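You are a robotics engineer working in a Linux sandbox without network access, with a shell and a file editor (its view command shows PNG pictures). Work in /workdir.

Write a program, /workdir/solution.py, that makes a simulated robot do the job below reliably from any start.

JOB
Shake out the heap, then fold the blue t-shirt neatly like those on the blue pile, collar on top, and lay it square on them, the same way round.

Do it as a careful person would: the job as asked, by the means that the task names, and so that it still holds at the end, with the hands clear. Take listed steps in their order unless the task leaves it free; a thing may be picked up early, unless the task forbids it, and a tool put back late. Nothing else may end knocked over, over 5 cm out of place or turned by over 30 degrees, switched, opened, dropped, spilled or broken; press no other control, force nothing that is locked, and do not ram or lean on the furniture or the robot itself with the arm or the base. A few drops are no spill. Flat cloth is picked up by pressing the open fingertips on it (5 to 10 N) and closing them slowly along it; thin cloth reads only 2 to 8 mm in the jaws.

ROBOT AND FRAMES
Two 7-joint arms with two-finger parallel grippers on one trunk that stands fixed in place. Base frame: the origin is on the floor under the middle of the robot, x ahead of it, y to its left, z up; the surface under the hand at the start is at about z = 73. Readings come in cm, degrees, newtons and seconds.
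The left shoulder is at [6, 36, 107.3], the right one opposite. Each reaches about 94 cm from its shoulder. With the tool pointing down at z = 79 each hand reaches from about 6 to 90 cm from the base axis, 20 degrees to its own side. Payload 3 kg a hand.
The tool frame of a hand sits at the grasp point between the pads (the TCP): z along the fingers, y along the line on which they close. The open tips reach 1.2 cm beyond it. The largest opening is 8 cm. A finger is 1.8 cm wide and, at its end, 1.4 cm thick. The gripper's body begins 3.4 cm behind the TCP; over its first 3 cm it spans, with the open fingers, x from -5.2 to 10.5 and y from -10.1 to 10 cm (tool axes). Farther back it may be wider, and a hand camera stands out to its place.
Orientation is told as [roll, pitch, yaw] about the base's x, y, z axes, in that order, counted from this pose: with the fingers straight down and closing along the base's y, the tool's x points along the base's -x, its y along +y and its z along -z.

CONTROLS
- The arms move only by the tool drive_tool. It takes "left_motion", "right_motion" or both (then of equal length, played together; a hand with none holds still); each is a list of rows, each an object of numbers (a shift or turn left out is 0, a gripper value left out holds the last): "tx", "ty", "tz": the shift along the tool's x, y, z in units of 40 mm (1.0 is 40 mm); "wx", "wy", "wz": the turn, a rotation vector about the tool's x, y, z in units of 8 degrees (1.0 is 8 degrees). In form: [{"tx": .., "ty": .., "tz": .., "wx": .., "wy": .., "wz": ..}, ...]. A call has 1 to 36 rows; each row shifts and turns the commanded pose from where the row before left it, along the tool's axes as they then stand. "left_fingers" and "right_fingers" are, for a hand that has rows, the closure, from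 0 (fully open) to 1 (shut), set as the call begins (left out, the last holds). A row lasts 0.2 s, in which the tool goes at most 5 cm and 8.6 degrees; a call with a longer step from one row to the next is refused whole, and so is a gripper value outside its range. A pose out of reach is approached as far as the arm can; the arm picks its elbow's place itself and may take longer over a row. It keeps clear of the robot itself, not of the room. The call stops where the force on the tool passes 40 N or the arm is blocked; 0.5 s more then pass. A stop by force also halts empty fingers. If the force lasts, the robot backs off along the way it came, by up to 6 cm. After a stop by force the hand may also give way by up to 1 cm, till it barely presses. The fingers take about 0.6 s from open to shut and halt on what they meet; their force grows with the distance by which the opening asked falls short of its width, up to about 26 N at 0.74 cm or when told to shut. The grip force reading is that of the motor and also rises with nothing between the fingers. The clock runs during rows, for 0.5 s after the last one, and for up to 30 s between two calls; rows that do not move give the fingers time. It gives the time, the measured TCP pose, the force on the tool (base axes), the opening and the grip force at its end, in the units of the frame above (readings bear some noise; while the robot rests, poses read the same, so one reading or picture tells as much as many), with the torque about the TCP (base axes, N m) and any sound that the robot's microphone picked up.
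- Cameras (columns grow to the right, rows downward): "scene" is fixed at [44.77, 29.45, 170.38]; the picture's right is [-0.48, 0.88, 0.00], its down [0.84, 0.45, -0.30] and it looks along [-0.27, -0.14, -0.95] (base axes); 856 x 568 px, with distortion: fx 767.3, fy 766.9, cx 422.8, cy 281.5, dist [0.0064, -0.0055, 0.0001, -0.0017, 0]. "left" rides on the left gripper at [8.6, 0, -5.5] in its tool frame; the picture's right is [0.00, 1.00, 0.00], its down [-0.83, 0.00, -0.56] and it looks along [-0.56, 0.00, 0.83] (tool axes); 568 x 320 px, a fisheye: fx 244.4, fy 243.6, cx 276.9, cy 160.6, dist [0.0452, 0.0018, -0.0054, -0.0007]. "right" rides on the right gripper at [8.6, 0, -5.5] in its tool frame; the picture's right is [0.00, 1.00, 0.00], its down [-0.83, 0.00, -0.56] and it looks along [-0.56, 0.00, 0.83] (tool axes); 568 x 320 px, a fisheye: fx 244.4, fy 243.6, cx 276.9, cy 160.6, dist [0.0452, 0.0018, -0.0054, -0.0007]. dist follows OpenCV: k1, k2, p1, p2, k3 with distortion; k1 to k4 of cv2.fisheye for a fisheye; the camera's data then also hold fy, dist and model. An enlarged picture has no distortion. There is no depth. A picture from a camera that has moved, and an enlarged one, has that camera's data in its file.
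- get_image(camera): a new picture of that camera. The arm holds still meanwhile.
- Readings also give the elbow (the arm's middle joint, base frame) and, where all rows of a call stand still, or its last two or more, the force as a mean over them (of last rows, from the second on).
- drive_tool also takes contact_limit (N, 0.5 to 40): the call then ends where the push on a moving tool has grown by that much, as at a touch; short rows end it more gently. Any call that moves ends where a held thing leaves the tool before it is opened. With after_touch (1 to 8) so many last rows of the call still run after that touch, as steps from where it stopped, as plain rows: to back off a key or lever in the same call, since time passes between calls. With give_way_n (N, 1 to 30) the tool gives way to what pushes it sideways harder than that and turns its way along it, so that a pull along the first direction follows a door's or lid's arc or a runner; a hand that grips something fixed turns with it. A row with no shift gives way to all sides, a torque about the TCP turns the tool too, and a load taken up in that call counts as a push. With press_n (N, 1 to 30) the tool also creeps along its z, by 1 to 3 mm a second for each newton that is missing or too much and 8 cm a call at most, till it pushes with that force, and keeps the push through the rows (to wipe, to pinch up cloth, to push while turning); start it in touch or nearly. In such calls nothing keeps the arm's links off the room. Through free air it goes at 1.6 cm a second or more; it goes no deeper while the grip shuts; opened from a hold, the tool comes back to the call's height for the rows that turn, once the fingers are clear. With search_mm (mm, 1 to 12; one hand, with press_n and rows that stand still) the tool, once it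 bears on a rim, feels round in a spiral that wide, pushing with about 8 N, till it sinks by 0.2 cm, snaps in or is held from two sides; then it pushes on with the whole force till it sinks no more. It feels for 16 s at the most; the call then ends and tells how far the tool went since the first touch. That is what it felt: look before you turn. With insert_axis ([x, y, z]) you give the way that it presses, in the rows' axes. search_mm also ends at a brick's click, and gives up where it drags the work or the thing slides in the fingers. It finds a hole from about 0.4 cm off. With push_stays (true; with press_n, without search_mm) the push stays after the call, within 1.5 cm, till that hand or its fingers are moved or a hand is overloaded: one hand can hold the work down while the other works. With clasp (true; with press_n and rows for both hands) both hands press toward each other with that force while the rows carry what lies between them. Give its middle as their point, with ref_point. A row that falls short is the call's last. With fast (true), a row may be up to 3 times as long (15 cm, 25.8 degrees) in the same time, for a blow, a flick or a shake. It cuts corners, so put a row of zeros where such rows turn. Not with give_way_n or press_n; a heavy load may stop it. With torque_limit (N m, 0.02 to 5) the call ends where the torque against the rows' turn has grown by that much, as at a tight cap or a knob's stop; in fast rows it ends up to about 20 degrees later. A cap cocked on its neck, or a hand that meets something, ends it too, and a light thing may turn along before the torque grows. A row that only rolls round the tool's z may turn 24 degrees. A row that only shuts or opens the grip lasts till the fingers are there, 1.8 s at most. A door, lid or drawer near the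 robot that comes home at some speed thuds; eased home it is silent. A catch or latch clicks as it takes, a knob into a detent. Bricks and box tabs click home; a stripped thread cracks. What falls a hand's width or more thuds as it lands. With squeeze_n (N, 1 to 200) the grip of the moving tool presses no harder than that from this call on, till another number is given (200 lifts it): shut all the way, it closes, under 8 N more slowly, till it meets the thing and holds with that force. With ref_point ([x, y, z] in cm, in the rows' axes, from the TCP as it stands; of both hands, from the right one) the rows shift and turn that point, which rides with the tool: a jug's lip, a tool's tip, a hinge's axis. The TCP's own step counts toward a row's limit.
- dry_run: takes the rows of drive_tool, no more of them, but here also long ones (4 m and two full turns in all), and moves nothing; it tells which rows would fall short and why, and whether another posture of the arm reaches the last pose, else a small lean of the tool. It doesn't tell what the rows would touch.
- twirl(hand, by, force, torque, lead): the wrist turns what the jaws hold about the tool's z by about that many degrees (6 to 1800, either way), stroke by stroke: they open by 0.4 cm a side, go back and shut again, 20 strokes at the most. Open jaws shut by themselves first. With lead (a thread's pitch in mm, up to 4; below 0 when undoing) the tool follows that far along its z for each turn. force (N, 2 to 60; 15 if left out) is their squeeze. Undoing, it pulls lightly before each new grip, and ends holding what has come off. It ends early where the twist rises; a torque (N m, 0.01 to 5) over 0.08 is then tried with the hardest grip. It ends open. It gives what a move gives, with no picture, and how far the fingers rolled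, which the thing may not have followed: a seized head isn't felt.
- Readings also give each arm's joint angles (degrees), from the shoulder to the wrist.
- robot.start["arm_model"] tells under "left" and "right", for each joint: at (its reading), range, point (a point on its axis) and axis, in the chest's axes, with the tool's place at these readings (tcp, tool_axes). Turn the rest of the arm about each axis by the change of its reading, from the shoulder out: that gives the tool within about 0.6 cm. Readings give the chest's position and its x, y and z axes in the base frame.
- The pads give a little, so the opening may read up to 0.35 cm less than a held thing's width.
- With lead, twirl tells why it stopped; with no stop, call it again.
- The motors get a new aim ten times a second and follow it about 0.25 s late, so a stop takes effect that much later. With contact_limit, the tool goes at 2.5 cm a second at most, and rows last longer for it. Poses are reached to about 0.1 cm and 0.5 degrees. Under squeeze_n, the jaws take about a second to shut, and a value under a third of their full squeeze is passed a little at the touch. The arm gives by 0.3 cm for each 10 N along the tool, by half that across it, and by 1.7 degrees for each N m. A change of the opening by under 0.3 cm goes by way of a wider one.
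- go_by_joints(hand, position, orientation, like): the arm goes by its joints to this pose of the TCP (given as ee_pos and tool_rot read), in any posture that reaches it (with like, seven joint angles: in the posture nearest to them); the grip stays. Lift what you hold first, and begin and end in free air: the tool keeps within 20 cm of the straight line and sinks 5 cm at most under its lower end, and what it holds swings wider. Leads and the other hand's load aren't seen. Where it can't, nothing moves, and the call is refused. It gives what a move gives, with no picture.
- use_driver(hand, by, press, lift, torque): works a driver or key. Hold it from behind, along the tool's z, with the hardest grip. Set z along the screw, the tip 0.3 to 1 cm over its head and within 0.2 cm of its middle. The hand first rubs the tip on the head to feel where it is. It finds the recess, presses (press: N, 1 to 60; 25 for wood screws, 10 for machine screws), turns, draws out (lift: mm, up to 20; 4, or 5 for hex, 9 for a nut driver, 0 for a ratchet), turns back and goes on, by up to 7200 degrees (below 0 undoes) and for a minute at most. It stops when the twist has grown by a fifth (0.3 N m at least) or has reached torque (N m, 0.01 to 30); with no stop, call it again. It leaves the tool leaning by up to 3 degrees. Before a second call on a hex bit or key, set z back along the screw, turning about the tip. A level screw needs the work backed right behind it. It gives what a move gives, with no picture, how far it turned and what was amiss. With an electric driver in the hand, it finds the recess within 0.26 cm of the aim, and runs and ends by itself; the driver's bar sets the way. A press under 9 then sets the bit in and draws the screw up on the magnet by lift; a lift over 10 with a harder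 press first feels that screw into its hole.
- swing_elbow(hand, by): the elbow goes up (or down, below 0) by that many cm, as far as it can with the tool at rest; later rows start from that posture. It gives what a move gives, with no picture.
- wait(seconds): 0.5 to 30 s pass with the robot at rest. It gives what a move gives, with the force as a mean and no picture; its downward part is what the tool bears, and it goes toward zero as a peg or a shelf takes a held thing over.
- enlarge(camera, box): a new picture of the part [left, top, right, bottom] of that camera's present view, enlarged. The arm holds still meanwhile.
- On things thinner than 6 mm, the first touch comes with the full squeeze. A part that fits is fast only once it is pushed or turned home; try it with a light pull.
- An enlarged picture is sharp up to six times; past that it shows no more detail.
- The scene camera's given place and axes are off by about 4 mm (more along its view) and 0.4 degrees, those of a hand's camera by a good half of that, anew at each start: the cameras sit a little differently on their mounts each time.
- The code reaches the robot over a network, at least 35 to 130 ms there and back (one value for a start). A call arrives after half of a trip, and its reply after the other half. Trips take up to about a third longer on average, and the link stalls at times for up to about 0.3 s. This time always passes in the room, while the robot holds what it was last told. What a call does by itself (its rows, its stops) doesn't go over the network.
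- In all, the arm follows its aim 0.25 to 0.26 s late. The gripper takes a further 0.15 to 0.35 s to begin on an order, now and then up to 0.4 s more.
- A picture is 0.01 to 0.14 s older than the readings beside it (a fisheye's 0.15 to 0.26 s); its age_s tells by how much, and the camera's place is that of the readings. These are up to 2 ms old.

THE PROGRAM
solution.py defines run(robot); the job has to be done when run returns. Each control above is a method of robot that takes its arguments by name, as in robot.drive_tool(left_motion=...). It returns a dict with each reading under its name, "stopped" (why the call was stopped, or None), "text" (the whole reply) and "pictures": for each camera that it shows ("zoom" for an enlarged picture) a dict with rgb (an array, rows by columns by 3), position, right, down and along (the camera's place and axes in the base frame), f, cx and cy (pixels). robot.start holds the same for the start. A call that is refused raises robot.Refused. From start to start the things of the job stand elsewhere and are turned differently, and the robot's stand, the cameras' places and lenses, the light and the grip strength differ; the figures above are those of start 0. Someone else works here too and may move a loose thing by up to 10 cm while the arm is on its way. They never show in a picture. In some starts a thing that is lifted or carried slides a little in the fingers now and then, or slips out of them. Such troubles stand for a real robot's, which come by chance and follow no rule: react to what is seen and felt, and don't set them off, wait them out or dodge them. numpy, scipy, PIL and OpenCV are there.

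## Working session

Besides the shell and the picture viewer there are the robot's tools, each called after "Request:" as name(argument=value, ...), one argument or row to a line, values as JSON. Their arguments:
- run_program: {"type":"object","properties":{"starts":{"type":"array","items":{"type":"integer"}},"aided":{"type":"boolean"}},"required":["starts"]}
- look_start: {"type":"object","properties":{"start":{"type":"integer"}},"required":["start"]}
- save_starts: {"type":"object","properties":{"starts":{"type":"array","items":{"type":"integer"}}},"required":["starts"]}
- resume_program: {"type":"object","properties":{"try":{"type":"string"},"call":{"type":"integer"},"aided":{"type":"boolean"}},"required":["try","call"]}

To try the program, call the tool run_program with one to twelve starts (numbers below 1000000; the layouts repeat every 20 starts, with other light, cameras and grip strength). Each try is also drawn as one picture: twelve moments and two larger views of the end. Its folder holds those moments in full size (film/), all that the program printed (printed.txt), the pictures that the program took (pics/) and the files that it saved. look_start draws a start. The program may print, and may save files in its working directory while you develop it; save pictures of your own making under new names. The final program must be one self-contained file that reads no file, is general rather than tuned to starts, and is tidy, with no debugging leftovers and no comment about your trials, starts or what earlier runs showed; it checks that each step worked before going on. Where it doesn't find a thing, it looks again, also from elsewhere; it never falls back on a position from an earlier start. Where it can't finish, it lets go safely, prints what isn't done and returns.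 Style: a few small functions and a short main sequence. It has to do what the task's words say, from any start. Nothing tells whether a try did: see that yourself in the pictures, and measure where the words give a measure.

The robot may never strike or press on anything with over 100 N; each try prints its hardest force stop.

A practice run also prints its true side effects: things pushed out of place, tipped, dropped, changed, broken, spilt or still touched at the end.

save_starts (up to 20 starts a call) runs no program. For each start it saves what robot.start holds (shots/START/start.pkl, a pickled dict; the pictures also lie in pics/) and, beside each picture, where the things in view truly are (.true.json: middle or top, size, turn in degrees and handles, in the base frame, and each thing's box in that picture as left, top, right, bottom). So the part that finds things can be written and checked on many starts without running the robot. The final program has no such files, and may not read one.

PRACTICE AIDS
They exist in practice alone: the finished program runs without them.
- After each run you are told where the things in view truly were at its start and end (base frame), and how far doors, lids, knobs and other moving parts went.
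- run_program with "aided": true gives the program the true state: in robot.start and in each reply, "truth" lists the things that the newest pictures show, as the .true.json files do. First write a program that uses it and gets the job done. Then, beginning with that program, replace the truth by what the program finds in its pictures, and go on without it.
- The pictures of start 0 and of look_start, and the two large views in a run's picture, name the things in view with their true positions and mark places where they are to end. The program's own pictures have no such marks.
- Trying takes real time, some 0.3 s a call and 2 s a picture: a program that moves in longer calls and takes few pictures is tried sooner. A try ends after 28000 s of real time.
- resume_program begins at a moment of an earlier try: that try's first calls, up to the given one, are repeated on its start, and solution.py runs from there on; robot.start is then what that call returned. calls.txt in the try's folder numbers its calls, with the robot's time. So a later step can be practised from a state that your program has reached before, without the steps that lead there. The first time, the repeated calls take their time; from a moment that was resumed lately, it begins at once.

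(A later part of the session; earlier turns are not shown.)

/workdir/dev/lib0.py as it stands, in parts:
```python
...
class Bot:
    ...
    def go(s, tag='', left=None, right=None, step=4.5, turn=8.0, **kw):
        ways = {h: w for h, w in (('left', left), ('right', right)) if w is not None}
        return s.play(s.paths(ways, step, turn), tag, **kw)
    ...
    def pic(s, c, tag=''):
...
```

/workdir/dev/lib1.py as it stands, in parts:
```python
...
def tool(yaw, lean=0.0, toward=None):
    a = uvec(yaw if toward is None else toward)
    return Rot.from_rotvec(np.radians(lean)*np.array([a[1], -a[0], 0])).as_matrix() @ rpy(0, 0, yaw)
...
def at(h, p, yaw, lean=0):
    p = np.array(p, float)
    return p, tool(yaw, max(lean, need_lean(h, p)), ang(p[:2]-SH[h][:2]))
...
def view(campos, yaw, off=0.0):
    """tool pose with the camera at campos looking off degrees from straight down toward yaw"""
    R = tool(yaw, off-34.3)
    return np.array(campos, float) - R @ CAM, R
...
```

Request:
run_program(
  starts=[0,5,12],
  aided=true,
)

```text
start 0: the program ran to its end; ended at 46 s after 27 calls; force stops 0; side effects: parade tee is still touched; picture: runs/003_start0/film.png
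truly, at the start (base frame, cm): blue t-shirt middle [35.0, 26.0, 76.5], its own corners (two of the hem, then the upper outer ends) [[34.3, 21.8, 73.1], [32.3, 26.9, 73.2], [34.3, 37.0, 73.2], [40.7, 22.2, 73.1]], the middle of its top edge [34.8, 28.0, 79.5], 18% lying open; folded blue t-shirt middle [45.0, -0.4, 76.1], turned -70.0 degrees; folded blue t-shirt middle [45.8, 0.6, 74.0], turned -73.0 degrees; brass hasp pin middle [48.1, 67.0, 73.9], turned -90.0 degrees; cedar flag case middle [46.0, 81.8, 75.5], turned -90.0 degrees; blue star banner middle [82.9, 24.8, 75.1], its own corners [[81.7, 33.5, 73.1], [74.0, 24.7, 73.9], [91.1, 19.5, 73.1], [81.6, 32.8, 74.2]], 25% lying open
truly, at the end (base frame, cm): blue t-shirt middle [56.5, 56.9, 103.1], its own corners (two of the hem, then the upper outer ends) [[49.2, 56.1, 80.6], [56.2, 54.5, 86.5], [64.4, 58.4, 108.6], [60.6, 53.9, 94.9]], the middle of its top edge [57.4, 57.8, 117.7], 11% lying open; folded blue t-shirt middle [45.0, -0.4, 76.1], turned -70.0 degrees
truly, parts that move: cedar case lid turns from 0 (shut) to 100 (open) degrees: 100 at the start, 100 to 100 on the way, 100 at the end
], 'top_z': 81.0, 'own_corners': [[39.0, 29.8, 73.6], [42.9, 30.8, 74.4], [52.0, 32.6, 73.7], [43.6, 24.1, 73.1]], 'lies_open': 0.23, 'neck': [49.1, 42.7, 75.7]}
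   pic 6 left real 257
hang 59.5
[lay] real 261 clock 34.4 stop None | l [45.09, 35.67, 96.53] [0.0, 14.1, -114.9] F[-0.3, 0.9, 0.4] w7.99 g0.2 | r [35.5, 13.18, 112.63] [-7.2, -49.8, 68.2] F[-0.2, 0.1, -0.6] w0.0 g20.4
   truth {'centre': [44.2, 37.1, 75.4], 'corners': [[34.6, 34.6, 74.2], [44.4, 21.2, 73.2], [53.9, 37.1, 73.5], [46.1, 47.2, 76.7]], 'top_z': 81.0, 'own_corners': [[39.0, 29.8, 73.6], [42.9, 30.8, 74.4], [52.0, 32.6, 73.7], [43.6, 24.1, 73.1]], 'lies_open': 0.23, 'neck': [49.1, 42.7, 75.7]}
   pic 7 left real 263
tip [48.94468085 46.91914894] grip [48.16094355 45.07910659] -113.0708222778715
[totip] real 269 clock 36.2 stop None | l [48.05, 45.09, 75.12] [-0.2, 0.2, -114.8] F[0.1, 0.3, -0.5] w7.99 g0.1 | r [35.55, 13.19, 112.63] [-7.2, -49.7, 68.2] F[-0.9, -0.4, 0.0] w0.0 g19.4
[press] real 279 clock 37.4 stop None | l [48.07, 45.1, 74.51] [0.1, 0.3, -114.9] F[-0.1, 0.1, 2.9] w7.98 g0.1 | r [35.55, 13.2, 112.61] [-7.2, -49.7, 68.2] F[-0.4, 0.6, 0.5] w0.0 g20.9
[close] real 361 clock 43.5 stop None | l [48.12, 45.1, 74.49] [-0.2, 0.1, -115.2] F[0.8, -0.1, 7.4] w0.63 g10.0 | r [35.55, 13.19, 112.61] [-7.2, -49.7, 68.2] F[0.0, -0.4, -0.4] w0.0 g20.6
[spread] real 385 clock 46.3 stop None | l [57.92, 59.34, 117.74] [6.6, 7.2, -114.6] F[0.4, -0.2, -0.7] w0.52 g25.8 | r [36.17, 12.71, 118.03] [-2.6, -19.6, 65.6] F[-0.5, -0.7, -0.5] w0.0 g20.3
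   truth {'centre': [56.6, 57.1, 103.1], 'corners': [[48.2, 54.6, 87.2], [58.8, 49.4, 94.6], [64.4, 59.0, 109.8], [55.9, 63.7, 87.1]], 'top_z': 120.5, 'own_corners': [[49.5, 56.4, 80.5], [56.2, 54.8, 86.5], [64.5, 58.4, 108.7], [60.7, 54.3, 94.9]], 'lies_open': 0.11, 'neck': [57.4, 57.8, 117.7]}
   pic 8 left real 387
   truth {'centre': [56.6, 57.0, 103.1], 'corners': [[48.2, 54.0, 85.7], [58.7, 49.2, 94.7], [64.4, 59.0, 109.8], [55.9, 63.6, 87.1]], 'top_z': 120.5, 'own_corners': [[49.4, 56.3, 80.5], [56.3, 54.7, 86.5], [64.5, 58.4, 108.7], [60.6, 54.2, 94.9]], 'lies_open': 0.11, 'neck': [57.4, 57.8, 117.7]}
   pic 9 right real 389
   truth {'centre': [56.5, 57.0, 103.1], 'corners': [[48.0, 54.0, 85.7], [58.6, 49.1, 94.7], [64.3, 59.0, 109.7], [55.9, 63.4, 87.0]], 'top_z': 120.5, 'own_corners': [[49.3, 56.1, 80.6], [56.2, 54.6, 86.5], [64.4, 58.4, 108.6], [60.6, 54.0, 94.8]], 'lies_open': 0.11, 'neck': [57.4, 57.8, 117.7]}
   pic 10 scene real 391

start 5: the program ran to its end; ended at 45 s after 27 calls; force stops 0; side effects: parade tee is still touched; picture: runs/003_start5/film.png
truly, at the start (base frame, cm): blue t-shirt middle [34.6, 25.4, 76.3], its own corners (two of the hem, then the upper outer ends) [[42.6, 26.2, 73.1], [35.4, 25.1, 73.1], [29.8, 35.2, 73.1], [40.2, 18.1, 73.1]], the middle of its top edge [26.1, 27.7, 73.5], 20% lying open; folded blue t-shirt middle [43.6, -0.3, 76.1], turned -70.0 degrees; folded blue t-shirt middle [44.5, 0.6, 74.0], turned -73.0 degrees; brass hasp pin middle [48.1, 67.0, 73.9], turned -90.0 degrees
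truly, at the end (base frame, cm): blue t-shirt middle [57.2, 55.3, 110.8], its own corners (two of the hem, then the upper outer ends) [[60.4, 54.5, 101.3], [55.0, 53.0, 111.0], [59.5, 60.0, 107.7], [57.7, 47.8, 92.1]], the middle of its top edge [55.6, 62.3, 105.8], 12% lying open; folded blue t-shirt middle [43.6, -0.3, 76.1], turned -70.0 degrees
truly, parts that move: cedar case lid turns from 0 (shut) to 100 (open) degrees: 100 at the start, 100 to 100 on the way, 100 at the end
80.8, 'own_corners': [[43.2, 29.0, 73.2], [41.0, 37.9, 75.0], [46.6, 41.2, 73.1], [33.9, 25.6, 73.1]], 'lies_open': 0.22, 'neck': [38.1, 39.6, 73.3]}
   pic 6 left real 394
hang 60.5
[lay] real 398 clock 35.0 stop None | l [45.18, 35.48, 96.37] [-0.1, 14.2, -114.9] F[-0.1, 0.7, -0.6] w7.98 g0.0 | r [35.67, 13.29, 113.28] [-7.4, -50.0, 68.4] F[-0.1, -0.4, 0.0] w0.02 g19.4
   truth {'centre': [42.2, 39.2, 75.4], 'corners': [[32.7, 25.3, 73.8], [33.6, 24.3, 74.4], [51.8, 38.0, 73.2], [41.7, 49.0, 75.8]], 'top_z': 80.8, 'own_corners': [[43.2, 29.0, 73.2], [41.0, 37.9, 75.0], [46.6, 41.2, 73.1], [33.9, 25.6, 73.1]], 'lies_open': 0.22, 'neck': [38.1, 39.6, 73.3]}
   pic 7 left real 399
tip [45.58125 49.08125] grip [44.603715   47.33642183] -119.25960504649991
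[totip] real 405 clock 36.8 stop None | l [44.5, 47.72, 74.83] [-0.1, 0.1, -115.0] F[0.6, -0.4, 0.0] w7.98 g0.1 | r [35.7, 13.29, 113.33] [-7.4, -49.9, 68.4] F[-0.7, -0.9, -0.6] w0.02 g18.9
[press] real 415 clock 38.0 stop None | l [44.51, 47.72, 74.41] [0.3, 0.2, -115.0] F[-0.7, 1.0, 4.5] w7.96 g0.1 | r [35.72, 13.31, 113.32] [-7.4, -49.9, 68.3] F[0.1, -0.1, 0.2] w0.02 g19.8
[close] real 445 clock 41.5 stop None | l [44.59, 47.72, 74.43] [0.2, 0.3, -115.1] F[-0.9, -1.2, 6.5] w1.22 g24.6 | r [35.71, 13.3, 113.32] [-7.4, -49.9, 68.3] F[-1.2, 0.0, 0.2] w0.02 g19.0
[spread] real 468 clock 44.3 stop None | l [58.18, 59.82, 117.75] [6.1, 7.4, -114.7] F[0.0, -0.3, -0.6] w1.23 g24.4 | r [35.8, 12.25, 118.01] [-2.5, -19.6, 65.7] F[0.5, -0.1, 0.7] w0.02 g19.8
   truth {'centre': [57.5, 55.3, 110.8], 'corners': [[51.2, 53.3, 112.4], [64.2, 48.5, 100.0], [65.4, 58.9, 110.2], [56.3, 62.7, 106.9]], 'top_z': 121.2, 'own_corners': [[60.9, 54.7, 101.4], [55.3, 53.0, 110.9], [59.7, 60.1, 107.9], [58.9, 48.5, 91.9]], 'lies_open': 0.12, 'neck': [56.0, 62.5, 106.0]}
   pic 8 left real 471
   truth {'centre': [57.4, 55.3, 110.8], 'corners': [[50.9, 53.6, 111.0], [63.8, 48.7, 99.9], [65.4, 58.8, 110.1], [56.3, 62.6, 106.8]], 'top_z': 121.2, 'own_corners': [[60.7, 54.6, 101.3], [55.2, 53.0, 110.9], [59.6, 60.0, 107.8], [58.3, 48.1, 92.0]], 'lies_open': 0.12, 'neck': [55.9, 62.3, 105.9]}
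   pic 9 right real 473
   truth {'centre': [57.3, 55.3, 110.8], 'corners': [[51.4, 51.6, 97.2], [63.5, 48.8, 99.8], [65.3, 58.7, 110.1], [55.7, 62.3, 105.8]], 'top_z': 121.2, 'own_corners': [[60.6, 54.5, 101.3], [55.0, 53.0, 111.0], [59.5, 60.0, 107.8], [57.8, 47.8, 92.1]], 'lies_open': 0.12, 'neck': [55.7, 62.3, 105.8]}
   pic 10 scene real 475

start 12: the program ran to its end; ended at 47 s after 27 calls; force stops 0; side effects: parade tee is still touched; picture: runs/003_start12/film.png
truly, at the start (base frame, cm): blue t-shirt middle [35.4, 28.7, 76.3], its own corners (two of the hem, then the upper outer ends) [[27.4, 27.8, 73.1], [34.5, 28.9, 73.1], [40.2, 18.8, 73.1], [29.8, 35.9, 73.1]], the middle of its top edge [43.9, 26.3, 73.5], 19% lying open; folded blue t-shirt middle [50.6, 1.2, 76.1], turned -88.0 degrees; folded blue t-shirt middle [51.6, 1.7, 74.0], turned -90.0 degrees; brass hasp pin middle [48.1, 67.0, 73.9], turned -90.0 degrees; blue star banner middle [82.9, 24.8, 75.1], its own corners [[81.7, 33.5, 73.1], [74.0, 24.7, 73.9], [91.1, 19.5, 73.1], [81.6, 32.8, 74.2]], 25% lying open
truly, at the end (base frame, cm): blue t-shirt middle [56.5, 55.0, 112.5], its own corners (two of the hem, then the upper outer ends) [[53.2, 55.9, 105.5], [53.9, 54.3, 115.1], [53.6, 49.3, 102.9], [58.9, 57.2, 100.1]], the middle of its top edge [58.6, 51.1, 104.4], 10% lying open
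truly, parts that move: cedar case lid turns from 0 (shut) to 100 (open) degrees: 100 at the start, 100 to 100 on the way, 100 at the end
z': 80.4, 'own_corners': [[37.6, 34.2, 74.6], [43.1, 39.7, 75.3], [38.7, 27.4, 74.8], [39.7, 32.1, 74.4]], 'lies_open': 0.17, 'neck': [44.1, 27.8, 73.8]}
   pic 6 left real 364
hang 60.0
[lay] real 367 clock 36.0 stop None | l [45.03, 35.73, 96.41] [0.0, 14.0, -115.0] F[0.0, 0.2, 0.7] w7.99 g0.2 | r [36.03, 13.8, 113.57] [-7.7, -49.4, 68.8] F[0.2, 0.4, 0.1] w0.0 g22.3
   truth {'centre': [43.7, 37.5, 75.5], 'corners': [[35.5, 41.7, 73.3], [38.9, 26.8, 76.1], [46.1, 27.6, 73.5], [49.0, 45.2, 75.7]], 'top_z': 80.4, 'own_corners': [[37.6, 34.2, 74.6], [43.1, 39.7, 75.3], [38.7, 27.4, 74.8], [39.7, 32.1, 74.4]], 'lies_open': 0.17, 'neck': [44.1, 27.8, 73.8]}
   pic 7 left real 368
tip [47.5        46.18235294] grip [46.4953792  44.45297818] -120.15297284610674
[totip] real 379 clock 38.6 stop None | l [46.57, 44.52, 75.19] [-0.2, 0.4, -115.2] F[0.2, -0.8, 0.5] w7.99 g0.2 | r [36.05, 13.91, 113.51] [-7.7, -49.4, 68.8] F[0.4, 0.6, 0.2] w0.0 g22.7
[press] real 389 clock 39.8 stop None | l [46.62, 44.55, 74.7] [-0.2, 0.4, -115.2] F[-0.2, -0.1, 3.1] w8.0 g0.3 | r [36.04, 13.89, 113.52] [-7.7, -49.5, 68.8] F[0.0, 0.2, -0.1] w0.0 g22.1
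[close] real 421 clock 43.2 stop None | l [46.66, 44.57, 74.64] [-0.5, 0.2, -115.3] F[-1.6, -0.3, 5.5] w0.89 g32.2 | r [36.03, 13.87, 113.52] [-7.7, -49.5, 68.7] F[0.5, 0.0, 0.8] w0.0 g22.4
[spread] real 449 clock 46.1 stop None | l [57.62, 59.67, 117.5] [6.7, 7.7, -114.3] F[0.0, 0.2, -1.1] w0.88 g32.0 | r [35.98, 12.16, 117.94] [-2.3, -19.7, 65.5] F[0.5, 0.5, 0.2] w0.0 g22.4
   truth {'centre': [56.4, 54.9, 112.5], 'corners': [[51.3, 61.5, 111.0], [53.4, 47.8, 103.4], [60.6, 48.5, 108.6], [62.4, 58.7, 105.4]], 'top_z': 120.9, 'own_corners': [[52.9, 55.9, 105.6], [53.8, 54.4, 115.2], [53.2, 49.3, 103.1], [58.6, 56.3, 100.1]], 'lies_open': 0.1, 'neck': [58.3, 51.0, 104.4]}
   pic 8 left real 451
   truth {'centre': [56.4, 54.9, 112.5], 'corners': [[51.4, 61.5, 111.0], [53.3, 47.6, 103.5], [60.5, 48.4, 108.7], [62.5, 58.4, 105.4]], 'top_z': 120.9, 'own_corners': [[52.9, 55.8, 105.6], [53.8, 54.4, 115.2], [53.2, 49.1, 103.2], [58.6, 55.9, 100.1]], 'lies_open': 0.1, 'neck': [58.2, 50.7, 104.5]}
   pic 9 right real 454
   truth {'centre': [56.5, 54.9, 112.5], 'corners': [[51.4, 61.5, 110.9], [53.8, 47.7, 103.3], [60.8, 48.5, 108.7], [62.9, 58.5, 105.6]], 'top_z': 120.9, 'own_corners': [[53.3, 55.8, 105.5], [53.9, 54.3, 115.1], [53.6, 49.2, 103.0], [59.1, 56.3, 100.1]], 'lies_open': 0.1, 'neck': [58.6, 50.8, 104.5]}
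   pic 10 scene real 456
```

```bash
cd /workdir; ls runs
```

```text
002_start0
003_start0
003_start12
003_start5
```

```bash
cd /workdir; for s in 0 5 12; do echo == $s; grep -v -e truth -e '  pic' runs/003_start$s/printed.txt | head -13 | cut -c1-230; done
cat > dev/sheet.py <<'E'
import sys,glob,pickle,numpy as np,cv2,os
# sheet.py out cols width files...
out,cols,w=sys.argv[1],int(sys.argv[2]),int(sys.argv[3])
ims=[]
for f in sys.argv[4:]:
    im=pickle.load(open(f,'rb'))[0]['rgb'][:,:,::-1] if f.endswith('pkl') else cv2.imread(f)
    h=int(w*im.shape[0]/im.shape[1]); im=cv2.resize(im,(w,h),interpolation=cv2.INTER_AREA)
    cv2.putText(im,f.split('start')[-1].replace('.pkl','').replace('.png',''),(3,14),0,0.45,(0,255,255),1); ims.append(im)
H=max(i.shape[0] for i in ims)
ims=[np.pad(i,((0,H-i.shape[0]),(0,0),(0,0))) for i in ims]
while len(ims)%cols: ims.append(np.zeros_like(ims[0]))
cv2.imwrite(out,np.vstack([np.hstack(ims[i:i+cols]) for i in range(0,len(ims),cols)]))
E
python3 dev/sheet.py dev/t.png 4 400 runs/003_start0/p0[1-4]*pkl runs/003_start5/p0[1-4]*pkl runs/003_start12/p0[1-4]*pkl
```

```text
== 0
[over] real 9 clock 3.6 stop None | l [34.91, 25.91, 78.04] [-0.1, -0.1, -20.1] F[-0.6, -0.1, 1.1] w7.99 g0.0 | r [36.44, 1.15, 106.13] [0.0, -50.5, 70.0] F[0.8, 0.0, 0.6] w8.02 g0.0
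[shut] real 39 clock 7.2 stop None | l [34.94, 25.97, 77.99] [-0.2, -0.2, -20.3] F[-0.6, 0.6, 0.3] w0.7 g17.0 | r [36.39, 1.14, 106.13] [0.1, -50.5, 69.9] F[-0.1, 0.3, -0.5] w8.02 g0.0
[lift] real 90 clock 10.7 stop None | l [42.0, 26.64, 131.87] [0.0, 0.3, -60.0] F[0.0, 0.8, -0.7] w0.68 g16.2 | r [36.39, 1.14, 106.13] [0.0, -50.5, 69.9] F[0.0, 0.4, 0.1] w8.02 g0.0
[shake] real 111 clock 12.5 stop None | l [42.16, 26.77, 132.02] [0.1, 0.3, -59.8] F[0.2, 0.1, -0.8] w0.68 g16.7 | r [36.39, 1.15, 106.13] [0.1, -50.5, 69.9] F[-0.2, 0.1, -0.3] w8.02 g0.0
hang 23.5
[lay] real 173 clock 17.3 stop None | l [45.51, 41.6, 76.43] [0.2, -0.3, -110.0] F[-0.5, -1.4, 2.5] w0.68 g16.3 | r [37.85, 16.36, 97.57] [-0.2, 14.2, 65.0] F[0.0, -0.6, -0.5] w8.02 g0.1
tip [42.616 21.908] grip [42.64758044 23.90775065] 89.09524948729855
[totip] real 189 clock 18.8 stop None | l [45.5, 41.68, 76.41] [0.2, -0.2, -109.9] F[-0.3, -0.7, 2.8] w0.68 g16.1 | r [42.08, 22.9, 85.84] [0.1, 1.7, 65.2] F[-0.2, 1.2, -0.2] w8.02 g0.0
[press] real 199 clock 19.9 stop None | l [45.49, 41.67, 76.41] [0.2, -0.2, -109.9] F[-0.6, -0.4, 2.3] w0.68 g16.2 | r [42.11, 22.89, 84.91] [0.0, 1.6, 65.2] F[0.0, -0.5, 0.0] w8.02 g0.0
[close] real 212 clock 22.1 stop None | l [45.49, 41.66, 76.41] [0.2, -0.2, -109.9] F[-0.2, -1.8, 2.4] w0.68 g16.5 | r [42.09, 22.89, 83.96] [0.0, 1.6, 65.2] F[0.2, 0.1, 0.7] w0.0 g20.3
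[up] real 219 clock 23.0 stop None | l [45.49, 41.68, 76.41] [0.2, -0.2, -109.9] F[0.6, -1.4, 2.7] w0.68 g16.2 | r [42.63, 23.9, 81.99] [0.2, 0.4, 64.9] F[0.0, 0.7, -1.0] w0.0 g20.5
[drop] real 238 clock 24.6 stop None | l [45.46, 41.67, 76.31] [0.0, -0.2, -110.0] F[1.2, 0.4, 0.9] w7.99 g0.0 | r [42.63, 23.87, 82.01] [0.2, 0.4, 64.9] F[0.2, -0.9, -0.4] w0.0 g20.4
[lift2] real 252 clock 28.8 stop None | l [46.37, 58.68, 104.19] [0.4, -55.4, -100.3] F[-0.4, -0.4, 0.5] w7.99 g0.1 | r [41.75, 23.92, 138.96] [-10.4, -59.6, 71.1] F[0.2, -0.5, 0.6] w0.0 g19.9
== 5
[over] real 9 clock 3.0 stop None | l [34.55, 25.5, 77.94] [0.2, 0.0, -20.0] F[-0.7, 0.2, 0.7] w8.0 g0.0 | r [36.36, 1.07, 106.12] [0.0, -50.7, 70.1] F[0.4, -0.7, 0.2] w8.0 g0.1
[shut] real 72 clock 7.2 stop None | l [34.62, 25.53, 77.9] [0.1, -0.1, -19.9] F[-0.2, -0.1, 0.7] w1.28 g22.7 | r [36.33, 1.09, 106.15] [0.2, -50.7, 69.8] F[0.1, 0.9, 0.0] w8.0 g0.0
[lift] real 137 clock 10.6 stop None | l [41.94, 26.87, 132.13] [-0.1, 0.1, -60.0] F[0.4, -0.1, -0.7] w1.21 g21.0 | r [36.36, 1.09, 106.13] [0.2, -50.7, 69.8] F[0.3, -0.5, -0.1] w8.0 g0.1
[shake] real 162 clock 12.4 stop None | l [42.08, 26.9, 132.25] [-0.1, 0.0, -60.0] F[0.3, -0.3, -0.6] w1.21 g21.2 | r [36.36, 1.09, 106.13] [0.2, -50.7, 69.8] F[-0.3, 0.3, 0.1] w8.0 g0.1
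hang 22.25
[lay] real 228 clock 17.3 stop None | l [45.72, 41.54, 75.79] [0.1, -0.1, -110.1] F[-1.8, -5.9, 22.2] w1.15 g19.8 | r [38.01, 16.18, 97.56] [-0.2, 14.2, 65.1] F[-0.1, 0.6, 0.1] w8.0 g0.1
tip [33.32 24.52] grip [34.53392267 26.10946273] 52.629889594804794
[totip] real 249 clock 18.3 stop None | l [45.71, 41.55, 75.82] [0.1, 0.0, -110.0] F[-1.4, -4.8, 21.4] w1.15 g19.7 | r [36.42, 20.58, 91.69] [-0.1, 8.5, 64.9] F[-1.1, 0.7, 0.0] w8.0 g0.0
[press] real 270 clock 19.5 stop None | l [45.71, 41.55, 75.83] [0.1, 0.0, -110.0] F[-2.2, -4.9, 20.6] w1.15 g19.5 | r [36.4, 20.44, 90.83] [0.0, 8.3, 65.0] F[-0.3, -0.2, 1.0] w8.0 g0.1
[close] real 303 clock 21.4 stop None | l [45.71, 41.54, 75.83] [0.1, 0.0, -110.0] F[-0.2, -4.7, 20.3] w1.15 g19.3 | r [36.32, 20.33, 89.76] [-0.1, 8.3, 65.0] F[-0.3, 0.2, 0.6] w0.02 g19.2
[up] real 317 clock 22.2 stop None | l [45.71, 41.55, 75.82] [0.1, 0.0, -110.0] F[-1.4, -4.9, 20.1] w1.15 g19.4 | r [36.32, 20.33, 89.79] [-0.1, 8.2, 65.0] F[0.8, 0.8, 1.0] w0.02 g19.4
[drop] real 373 clock 25.6 stop None | l [45.82, 41.62, 76.27] [-0.2, -0.1, -110.1] F[1.0, 0.0, 2.1] w7.96 g0.1 | r [36.34, 20.36, 89.76] [-0.1, 8.3, 65.0] F[-0.1, -0.3, -0.9] w0.02 g19.1
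[lift2] real 389 clock 29.8 stop None | l [45.98, 58.81, 102.84] [0.6, -55.6, -100.6] F[0.4, 0.3, 0.1] w7.98 g0.0 | r [41.98, 23.82, 139.19] [-10.2, -59.2, 71.0] F[0.4, -0.3, -0.1] w0.02 g18.7
== 12
[over] real 12 clock 3.7 stop None | l [35.34, 28.72, 78.25] [0.0, -0.1, -19.8] F[0.4, -0.3, -0.2] w7.98 g0.1 | r [36.45, 1.1, 106.25] [0.0, -50.6, 70.1] F[-1.1, -0.3, 0.6] w7.98 g0.1
[shut] real 80 clock 7.8 stop None | l [35.35, 28.73, 78.27] [0.1, -0.1, -19.8] F[-0.5, -0.1, -0.2] w1.14 g31.3 | r [36.45, 1.09, 106.24] [0.0, -50.6, 70.0] F[-0.3, 0.3, -0.1] w7.98 g0.1
[lift] real 136 clock 11.6 stop None | l [42.06, 27.09, 131.7] [-0.3, 0.0, -60.2] F[0.3, -0.6, -0.7] w1.09 g29.6 | r [36.44, 1.06, 106.24] [0.1, -50.6, 70.0] F[0.1, -0.4, -0.5] w7.98 g0.1
[shake] real 165 clock 13.5 stop None | l [43.0, 27.48, 131.86] [-0.2, 0.0, -60.2] F[0.3, -0.8, -1.5] w1.09 g28.9 | r [36.46, 1.08, 106.23] [0.0, -50.6, 70.0] F[-0.6, -0.7, -0.1] w7.98 g0.0
hang 24.25
[lay] real 226 clock 18.3 stop None | l [44.72, 41.33, 77.37] [0.2, 0.0, -109.7] F[0.2, -0.8, 2.3] w1.02 g27.1 | r [37.76, 16.45, 97.46] [-0.1, 14.4, 65.2] F[-0.1, -0.5, 0.6] w7.98 g0.1
tip [39.95263158 28.18947368] grip [40.8593056  29.97215207] 63.04201441985256
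[totip] real 246 clock 19.4 stop None | l [44.73, 41.34, 77.33] [0.2, 0.0, -109.6] F[-0.2, -0.4, 2.2] w1.02 g26.8 | r [38.8, 21.45, 92.57] [-0.1, 8.9, 64.7] F[0.9, 0.7, 0.0] w7.98 g0.2
[press] real 261 clock 20.6 stop None | l [44.73, 41.32, 77.33] [0.2, 0.0, -109.6] F[-0.3, -0.6, 2.4] w1.02 g26.7 | r [38.72, 21.3, 91.71] [0.0, 8.7, 64.7] F[0.1, -0.1, 0.1] w7.98 g0.0
[close] real 297 clock 23.2 stop None | l [44.73, 41.32, 77.34] [0.2, 0.0, -109.6] F[0.4, -0.9, 2.7] w1.02 g27.0 | r [38.65, 21.12, 90.68] [0.0, 8.7, 64.7] F[0.8, 0.3, -0.1] w0.0 g23.0
[up] real 309 clock 24.0 stop None | l [44.73, 41.32, 77.33] [0.2, 0.0, -109.6] F[0.3, -0.2, 3.1] w1.02 g27.1 | r [38.61, 21.22, 90.56] [0.0, 8.7, 64.7] F[0.0, 0.6, 1.2] w0.0 g22.6
[drop] real 335 clock 25.7 stop None | l [44.71, 41.29, 77.24] [0.0, 0.3, -109.8] F[-0.4, 0.3, 0.6] w7.99 g0.1 | r [38.61, 21.22, 90.56] [0.0, 8.7, 64.7] F[-1.5, -0.3, -0.2] w0.0 g22.8
[lift2] real 358 clock 29.8 stop None | l [46.53, 58.82, 103.99] [0.2, -55.8, -100.2] F[-0.2, -0.8, -0.6] w7.99 g0.0 | r [42.07, 24.19, 139.15] [-9.9, -59.2, 70.8] F[0.1, 0.5, 0.9] w0.0 g22.7
```

View /workdir/dev/t.png

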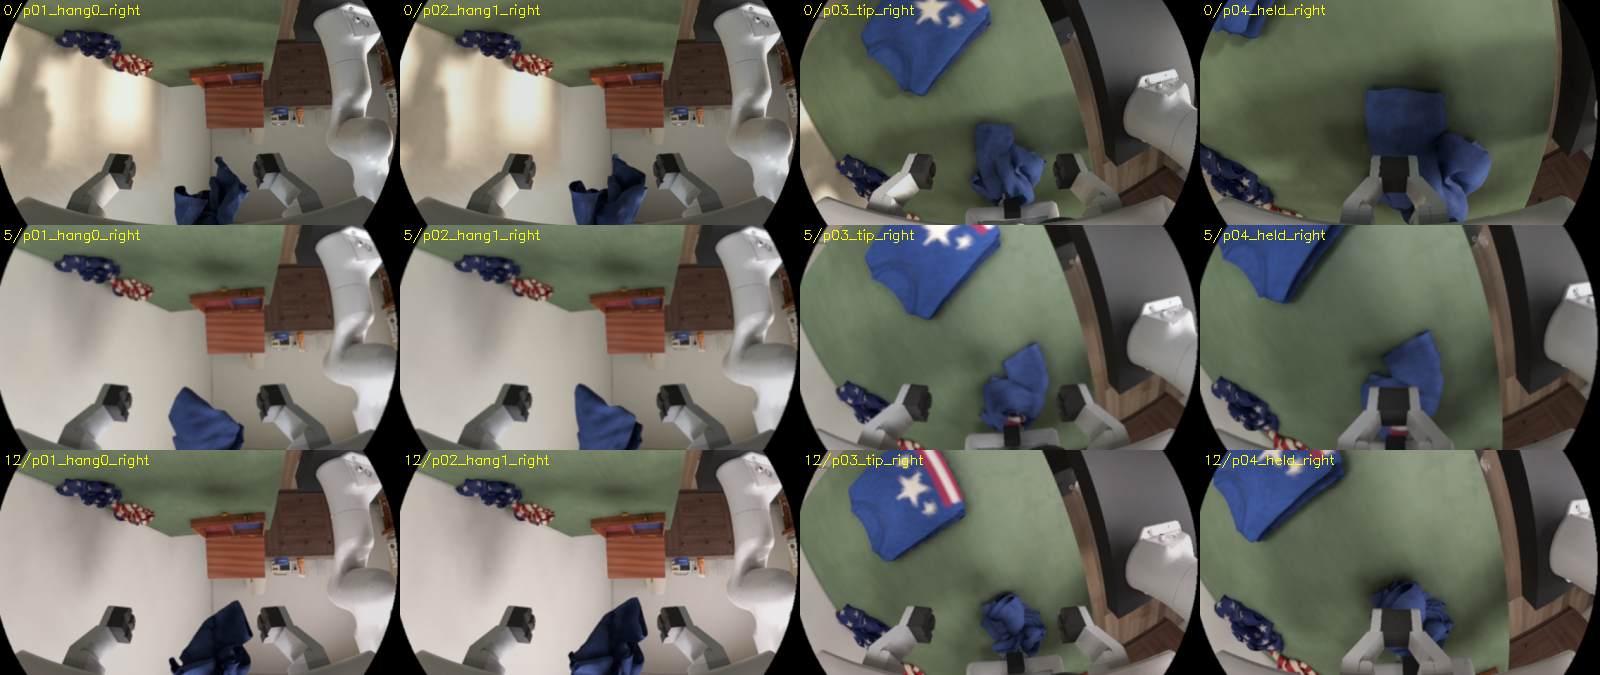

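```bash
cd /workdir; cat > dev/e3.py <<'E'
import re
def note(r):
    return [l for l in r['text'].split('\n') if not re.match(r'(clock|left_|right_|chest|left joints|right joints)', l)]
def run(robot):
    b = Bot(robot)
    def J(): print('    ', note(b.last), b.last['left_joint angles'], b.last['right_joint angles'])
    b.go('a', left=[at('left', (45.7, 50, 90), -110), at('left', (45.7, 41.5, 86), -110)], right=[view((35, 10, 115), 65, 20)]*2); J()
    b.go('b', right=[at('right', (34.5, 26, 94), 65), at('right', (34.5, 26, 86), 65)]); J()
    b.go('c', left=[at('left', (48, 40, 90), -90)], right=[at('right', (48, 0, 90), 90)]); J()
    for d in (26, 22, 19, 17, 15, 13):
        b.go(f'd{d}', left=[at('left', (48, d/2, 90), -90)], right=[at('right', (48, -d/2, 90), 90)]); J()
    b.go('e', left=[(np.array([48, 12, 90.]), tool(-90, 20))], right=[(np.array([48, -12, 90.]), tool(90, 20))]); J()
    for d in (17, 14, 11, 8, 5):
        b.go(f'e{d}', left=[(np.array([48, d/2, 90.]), tool(-90, 20))], right=[(np.array([48, -d/2, 90.]), tool(90, 20))]); J()
    b.go('f', left=[at('left', (50, 65, 100), -90)], right=[at('right', (50, 20, 90), 60)]); J()
    for p in ((60, 20, 82), (68, 20, 82), (68, 30, 82), (50, 40, 82), (50, 46, 88)):
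        b.go(f'f{p}', right=[at('right', p, 60)]); J()
    b.go('g', right=[at('right', (45, 0, 100), 60)]); 
    for p in ((40, 55, 90), (26, 55, 90), (26, 45, 90), (26, 36, 90), (26, 25, 90)):
        b.go(f'g{p}', left=[at('left', p, -90)]); J()
    for p in ((40, 25, 100), (40, 25, 120), (40, 25, 140), (30, 25, 140), (30, 45, 140)):
        b.go(f'g{p}', left=[at('left', p, -90)]); J()
    b.go('h', left=[at('left', (45, 55, 110), -90)], right=[view((45, 0, 115), 90, 130)]); J()
    b.pic('right', 'up')
    print('-'*2500)
E
cat dev/lib0.py dev/lib1.py dev/e3.py > solution.py
```

```text
(no output)
```

Request:
run_program(
  starts=[0],
)

```text
start 0: the program ran to its end; ended at 54 s after 34 calls; force stops 0; side effects: tee pile was pushed out of place; picture: runs/004_start0/film.png
truly, at the start (base frame, cm): blue t-shirt middle [35.0, 26.0, 76.5], its own corners (two of the hem, then the upper outer ends) [[34.3, 21.8, 73.1], [32.3, 26.9, 73.2], [34.3, 37.0, 73.2], [40.7, 22.2, 73.1]], the middle of its top edge [34.8, 28.0, 79.5], 18% lying open; folded blue t-shirt middle [45.0, -0.4, 76.1], turned -70.0 degrees; folded blue t-shirt middle [45.8, 0.6, 74.0], turned -73.0 degrees; brass hasp pin middle [48.1, 67.0, 73.9], turned -90.0 degrees; cedar flag case middle [46.0, 81.8, 75.5], turned -90.0 degrees; blue star banner middle [82.9, 24.8, 75.1], its own corners [[81.7, 33.5, 73.1], [74.0, 24.7, 73.9], [91.1, 19.5, 73.1], [81.6, 32.8, 74.2]], 25% lying open
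truly, at the end (base frame, cm): blue t-shirt middle [34.6, 27.0, 76.3], its own corners (two of the hem, then the upper outer ends) [[34.3, 21.8, 73.1], [32.3, 26.9, 73.2], [34.3, 37.0, 73.1], [40.8, 22.2, 73.1]], the middle of its top edge [34.2, 31.3, 77.9], 18% lying open; brass hasp pin middle [48.1, 67.0, 73.9], turned -90.0 degrees
truly, parts that move: cedar case lid turns from 0 (shut) to 100 (open) degrees: 100 at the start, 100 to 100 on the way, 100 at the end
----------------------------------------------------------------------------------------------------------------------------------------------------------------------------------------------------------------------------------------------------------------------------------------------------------------------------------------------------------------------------------------------------------------------------------------------------------------------------------------------------------------------------------------------------------------------------------------------------------------------------------------------------------------------------------------------------------------------------------------------------------------------------------------------------------------------------------------------------------------------------------------------------------------------------------------------------------------------------------------------------------------------------------------------------------------------------------------------------------------------------------------------------------------------------------------------------------------------------------------------------------------------------------------------------------------------------------------------------------------------------------------------------------------------------------------------------------------------------------------------------------------------------------------------------------------------------------------------------------------------------------------------------------------------------------------------------------------------------------------------------------------------------------------------------------------------------------------------------------------------------------------------------------------------------------------------------------------------------------------------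-----------------------------------------------------------------------------------------------------------------------------------------------------------------------------------------------------------------------------------------------------------------------------------------------------------------------------------------------------------------------------------------------------------------------------------------------------------------------------------------------------------------------------------------------------------------------------------------------------
```

```bash
cd /workdir; d=$(ls -d runs/* | tail -1); grep -v -e '-----' $d/printed.txt | sed -E 's/ F\[[^]]*\] w[0-9.]+ g[0-9.-]+//g; s/stop None//; s/real [0-9]+//' | cut -c1-420
```

```text
[a]  clock 4.0  | l [45.62, 41.48, 85.87] [0.1, 0.3, -109.9] | r [38.0, 16.36, 107.53] [-0.2, 14.2, 64.8]
     [] [-7.3, 0.9, -0.6, 156.4, -0.5, 22.5, -117.3] [45.0, 21.4, 17.0, 87.7, -7.1, 86.2, -1.8]
[b]  clock 4.9  | l [45.64, 41.5, 85.9] [0.1, 0.2, -109.9] | r [36.25, 20.9, 101.09] [-0.1, 7.8, 65.1]
     ['right hand out of reach, approached as far as the arm can: row 2 (row 2: the arm would meet the other arm; short by 0.4 cm and 0.0 degrees)'] [-7.3, 0.8, -0.6, 156.4, -0.2, 22.6, -117.7] [47.2, 25.4, 17.8, 92.2, -8.3, 71.6, 2.1]
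[c]  clock 6.9  | l [48.04, 39.98, 90.05] [0.1, -0.3, -90.0] | r [48.09, 0.05, 89.88] [0.2, -0.4, 89.9]
     [] [-6.3, -3.3, 0.8, 152.1, 0.6, 31.1, -96.0] [25.5, 15.9, 15.0, 126.4, -5.9, 38.3, -45.4]
[d26]  clock 9.4  | l [47.88, 13.18, 90.02] [-0.1, 0.0, -90.0] | r [47.89, -12.98, 90.02] [-0.1, 0.0, 89.9]
     [] [10.6, 4.9, 17.7, 141.6, -2.6, 33.9, -59.6] [16.7, 4.8, 12.0, 141.6, -1.9, 33.5, -59.8]
[d22]  clock 10.9  | l [48.02, 10.82, 89.88] [-0.2, 0.1, -90.0] | r [48.01, -11.03, 90.04] [-0.1, 0.0, 89.9]
     [] [12.1, 7.0, 18.5, 139.2, -3.9, 34.4, -56.3] [17.8, 6.3, 12.7, 139.6, -2.6, 34.2, -57.4]
[d19]  clock 11.7  | l [48.07, 9.47, 90.08] [-0.2, 0.1, -90.0] | r [47.94, -9.51, 89.93] [0.0, 0.1, 90.2]
     [] [13.0, 7.9, 18.9, 137.6, -4.4, 35.2, -54.6] [18.7, 7.6, 13.3, 138.0, -3.2, 34.7, -55.6]
[d17]  clock 12.5  | l [47.98, 8.56, 89.98] [-0.1, 0.1, -90.0] | r [48.06, -8.42, 90.05] [0.0, 0.1, 90.3]
     [] [13.7, 8.7, 19.2, 136.8, -4.9, 35.3, -53.3] [19.4, 8.5, 13.7, 136.6, -3.6, 35.2, -54.4]
[d15]  clock 13.2  | l [47.96, 7.41, 90.0] [0.5, -0.1, -90.0] | r [48.01, -7.52, 90.02] [0.0, 0.1, 89.8]
     [] [14.5, 9.4, 19.4, 136.0, -5.8, 34.9, -51.6] [20.0, 9.1, 13.9, 135.8, -3.9, 35.5, -52.8]
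[d13]  clock 14.0  | l [48.07, 6.53, 90.02] [-0.2, 0.1, -90.0] | r [48.02, -6.45, 89.93] [0.0, 0.1, 89.7]
     [] [15.1, 10.3, 19.7, 134.4, -5.9, 36.2, -50.9] [20.7, 10.1, 14.2, 134.5, -4.4, 35.8, -51.5]
[e]  clock 15.1  | l [47.9, 12.0, 89.97] [0.2, -20.2, -90.1] | r [48.03, -12.06, 90.06] [-0.2, -20.4, 90.4]
     [] [2.1, 4.6, 26.2, 144.6, 37.6, 26.2, -95.3] [8.1, 4.5, 19.9, 144.3, 38.7, 26.8, -96.6]
[e17]  clock 16.1  | l [47.98, 8.47, 90.03] [0.1, -19.9, -90.0] | r [47.99, -8.53, 89.93] [0.4, -20.0, 89.7]
     [] [4.7, 7.2, 27.1, 141.9, 34.1, 24.8, -88.9] [10.7, 7.1, 21.1, 141.6, 35.5, 25.7, -89.8]
[e14]  clock 16.8  | l [48.02, 6.93, 89.99] [-0.2, -20.1, -89.9] | r [48.01, -6.97, 90.04] [-0.2, -19.8, 90.3]
     [] [5.9, 8.5, 27.4, 140.5, 32.8, 24.6, -86.5] [11.9, 8.0, 21.5, 140.6, 34.0, 24.6, -87.5]
[e11]  clock 17.6  | l [48.01, 5.54, 89.98] [0.0, -19.9, -90.0] | r [48.04, -5.51, 89.93] [-0.1, -19.8, 90.2]
     [] [7.2, 9.6, 27.4, 139.5, 31.0, 23.8, -83.7] [13.0, 9.3, 21.8, 139.3, 32.8, 24.2, -85.1]
[e8]  clock 18.9  | l [48.04, 4.07, 89.98] [0.0, -19.9, -90.0] | r [47.99, -4.06, 90.06] [0.1, -20.3, 89.5]
     [] [-13.1, 14.2, 48.0, 139.1, 17.0, 21.2, -72.4] [14.0, 10.2, 22.2, 138.1, 32.5, 23.8, -83.1]
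[e5]  clock 20.1  | l [48.27, 3.22, 89.96] [0.1, -21.5, -90.0] | r [48.2, -3.1, 89.99] [0.1, -21.9, 89.9]
     [] [-25.4, 20.8, 59.1, 138.8, 2.2, 19.0, -61.8] [13.5, 11.4, 23.3, 137.0, 35.0, 23.3, -85.2]
[f]  clock 24.3  | l [50.09, 63.92, 101.6] [-0.1, 1.3, -90.1] | r [49.72, 20.52, 89.28] [-1.0, 1.6, 60.3]
     [] [-80.3, -1.6, 48.1, 128.6, 0.0, 51.8, -122.3] [51.2, 41.3, 1.7, 83.9, -2.7, 56.3, -6.3]
[f(60, 20, 82)]  clock 26.2  | l [50.05, 63.86, 101.57] [-0.1, 1.3, -90.1] | r [60.02, 20.1, 81.95] [-1.0, -3.9, 60.0]
     [] [-80.3, -1.7, 48.1, 128.7, 0.2, 51.8, -122.4] [45.0, 58.5, 1.7, 65.7, -1.9, 51.7, -13.0]
[f(68, 20, 82)]  clock 27.6  | l [50.07, 63.85, 101.56] [-0.1, 1.3, -90.1] | r [67.85, 20.02, 82.02] [-8.0, -22.5, 61.6]
     [] [-80.3, -1.7, 48.1, 128.7, 0.2, 51.8, -122.4] [41.3, 62.2, 1.3, 66.1, -2.7, 27.9, -16.2]
[f(68, 30, 82)]  clock 29.6 stop stopped in row 8 (right hand): the arm was blocked (hand on something outside); the commanded pose is now the measured one | l [50.03, 63.87, 101.57] [0.0, 1.3, -90.1] | r [68.14, 27.16, 82.31] [-32.1, -64.8, 80.8]
     ['right hand out of reach, approached as far as the arm can: row 7 (row 7: the arm is stretched; short by 0.4 cm and 2.0 degrees)', 'the right wrist leant on something, up to 28 N', 'stops so far: 1', 'stopped in row 8 (right hand): the arm was blocked (hand on something outside); the commanded pose is now the measured one'] [-80.3, -1.7, 48.0, 128.7, 0.2, 51.8, -122.4] [44.3, 86.2, 2.5, 45.9, -1.8, -20.8, -15.3
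[f(50, 40, 82)]  clock 30.6 stop stopped in row 3 (right hand): the arm was blocked (hand on something outside); the commanded pose is now the measured one | l [50.02, 63.84, 101.6] [0.0, 1.3, -90.1] | r [65.6, 29.56, 83.94] [-33.1, -70.1, 83.6]
     ['right hand out of reach, approached as far as the arm can: row 3 (row 3: joint 2 at its end (1 is at the shoulder); short by 1.1 cm and 2.0 degrees)', 'the right wrist leant on something, up to 45 N', 'hardest press of base, trunk or arm so far: 42 N', 'stops so far: 2', 'stopped in row 3 (right hand): the arm was blocked (hand on something outside); the commanded pose is now the measured one'] [-80.2, -1.7, 4
[f(50, 46, 88)]  clock 32.7  | l [50.06, 63.85, 101.57] [-0.1, 1.3, -90.1] | r [61.23, 34.07, 85.06] [-29.3, -75.6, 82.8]
     ['right hand out of reach, approached as far as the arm can: row 2 (row 2: joint 2 at its end (1 is at the shoulder); short by 1.4 cm and 1.0 degrees)', 'the right wrist leant on something, up to 20 N', 'hardest press of base, trunk or arm so far: 42 N', 'stops so far: 2'] [-80.2, -1.7, 48.0, 128.7, 0.2, 51.8, -122.4] [43.7, 98.6, 45.7, 30.1, -9.0, -21.3, -46.4]
[g]  clock 35.8  | l [50.05, 63.87, 101.55] [-0.1, 1.3, -90.1] | r [45.11, -0.32, 99.89] [0.1, -0.2, 60.1]
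[g(40, 55, 90)]  clock 38.0  | l [39.98, 55.27, 90.05] [0.0, -0.1, -90.0] | r [45.1, -0.31, 99.88] [0.1, 0.1, 60.1]
     ['hardest press of base, trunk or arm so far: 42 N', 'stops so far: 2'] [-72.0, -10.9, 45.1, 157.3, 15.1, 31.3, -130.4] [71.5, 2.1, -29.3, 127.5, 1.5, 50.8, -18.8]
[g(26, 55, 90)]  clock 39.6  | l [26.06, 54.89, 89.92] [0.2, 0.0, -90.1] | r [45.1, -0.3, 99.89] [0.1, 0.1, 60.1]
     ['hardest press of base, trunk or arm so far: 42 N', 'stops so far: 2'] [-87.4, -46.2, 60.9, 173.8, 56.3, 49.4, -170.4] [71.5, 2.1, -29.3, 127.5, 1.5, 50.8, -18.8]
[g(26, 45, 90)]  clock 40.7  | l [26.02, 52.26, 90.0] [0.1, 0.2, -90.1] | r [45.11, -0.34, 99.91] [0.1, 0.1, 60.1]
     ['left hand out of reach, approached as far as the arm can: row 1 (row 1: joint 4 at its end (1 is at the shoulder); short by 0.5 cm and 0.0 degrees)', 'hardest press of base, trunk or arm so far: 42 N', 'stops so far: 2'] [-94.6, -88.4, 80.1, 173.8, 80.1, 89.3, -178.5] [71.5, 2.1, -29.3, 127.5, 1.4, 50.8, -18.8]
[g(26, 36, 90)]  clock 41.7  | l [26.08, 51.71, 90.0] [0.0, -0.1, -90.0] | r [45.11, -0.32, 99.91] [0.1, 0.1, 60.1]
     ['left hand out of reach, approached as far as the arm can: row 1 (row 1: joint 2, 4 at its end (1 is at the shoulder); short by 3.5 cm and 0.0 degrees)', 'hardest press of base, trunk or arm so far: 42 N', 'stops so far: 2'] [-94.8, -98.5, 82.7, 173.9, 83.7, 99.3, -178.7] [71.5, 2.1, -29.3, 127.5, 1.4, 50.8, -18.8]
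[g(26, 25, 90)]  clock 42.4  | l [26.23, 51.44, 90.01] [-0.4, -0.3, -90.0] | r [45.12, -0.33, 99.9] [0.1, 0.1, 60.1]
     ['left hand out of reach, approached as far as the arm can: row 1 (row 1: joint 2, 4 at its end (1 is at the shoulder); short by 4.2 cm and 0.0 degrees)', 'hardest press of base, trunk or arm so far: 42 N', 'stops so far: 2'] [-94.5, -98.4, 82.6, 173.6, 83.2, 99.5, -178.1] [71.5, 2.1, -29.3, 127.5, 1.4, 50.8, -18.8]
[g(40, 25, 100)]  clock 44.4  | l [39.87, 24.84, 99.8] [0.1, 0.4, -89.8] | r [45.11, -0.31, 99.91] [0.1, 0.1, 60.1]
     ['hardest press of base, trunk or arm so far: 42 N', 'stops so far: 2'] [-58.4, -82.5, 67.1, 152.0, 66.0, 93.4, -122.5] [71.5, 2.1, -29.3, 127.5, 1.4, 50.8, -18.8]
[g(40, 25, 120)]  clock 46.0  | l [40.13, 25.16, 120.19] [0.0, 0.0, -90.3] | r [45.13, -0.31, 99.9] [0.1, 0.1, 60.1]
     ['hardest press of base, trunk or arm so far: 42 N', 'stops so far: 2'] [-66.7, -71.7, 44.8, 128.8, 45.1, 109.2, -121.5] [71.5, 2.1, -29.3, 127.5, 1.4, 50.8, -18.8]
[g(40, 25, 140)]  clock 47.5  | l [40.03, 25.16, 139.88] [0.0, -0.4, -89.8] | r [45.11, -0.33, 99.91] [0.1, 0.1, 60.1]
     ['hardest press of base, trunk or arm so far: 42 N', 'stops so far: 2'] [-74.6, -50.6, 38.1, 91.1, 36.9, 126.8, -113.9] [71.5, 2.1, -29.3, 127.5, 1.4, 50.8, -18.8]
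[g(30, 25, 140)]  clock 48.7  | l [30.01, 24.96, 140.0] [0.1, 0.0, -89.9] | r [45.13, -0.32, 99.9] [0.1, 0.2, 60.1]
     ['hardest press of base, trunk or arm so far: 42 N', 'stops so far: 2'] [-66.2, -60.1, 26.4, 99.9, 31.7, 132.7, -119.4] [71.5, 2.1, -29.3, 127.5, 1.4, 50.8, -18.8]
[g(30, 45, 140)]  clock 50.2  | l [29.9, 45.18, 140.08] [-0.1, -0.1, -89.9] | r [45.11, -0.32, 99.91] [0.1, 0.1, 60.1]
     ['hardest press of base, trunk or arm so far: 42 N', 'stops so far: 2'] [-68.8, -46.0, 19.3, 103.6, 15.9, 120.0, -136.9] [71.5, 2.2, -29.3, 127.5, 1.5, 50.8, -18.8]
[h]  clock 53.6  | l [45.16, 55.02, 110.2] [-0.1, 0.0, -90.4] | r [44.81, 4.77, 124.18] [179.7, -84.4, -89.6]
     ['hardest press of base, trunk or arm so far: 42 N', 'stops so far: 2'] [-74.8, -29.3, 43.3, 135.1, 21.1, 68.6, -133.8] [121.7, -58.5, -65.1, 132.7, 85.3, 15.0, -136.2]
   pic 1 right 
```

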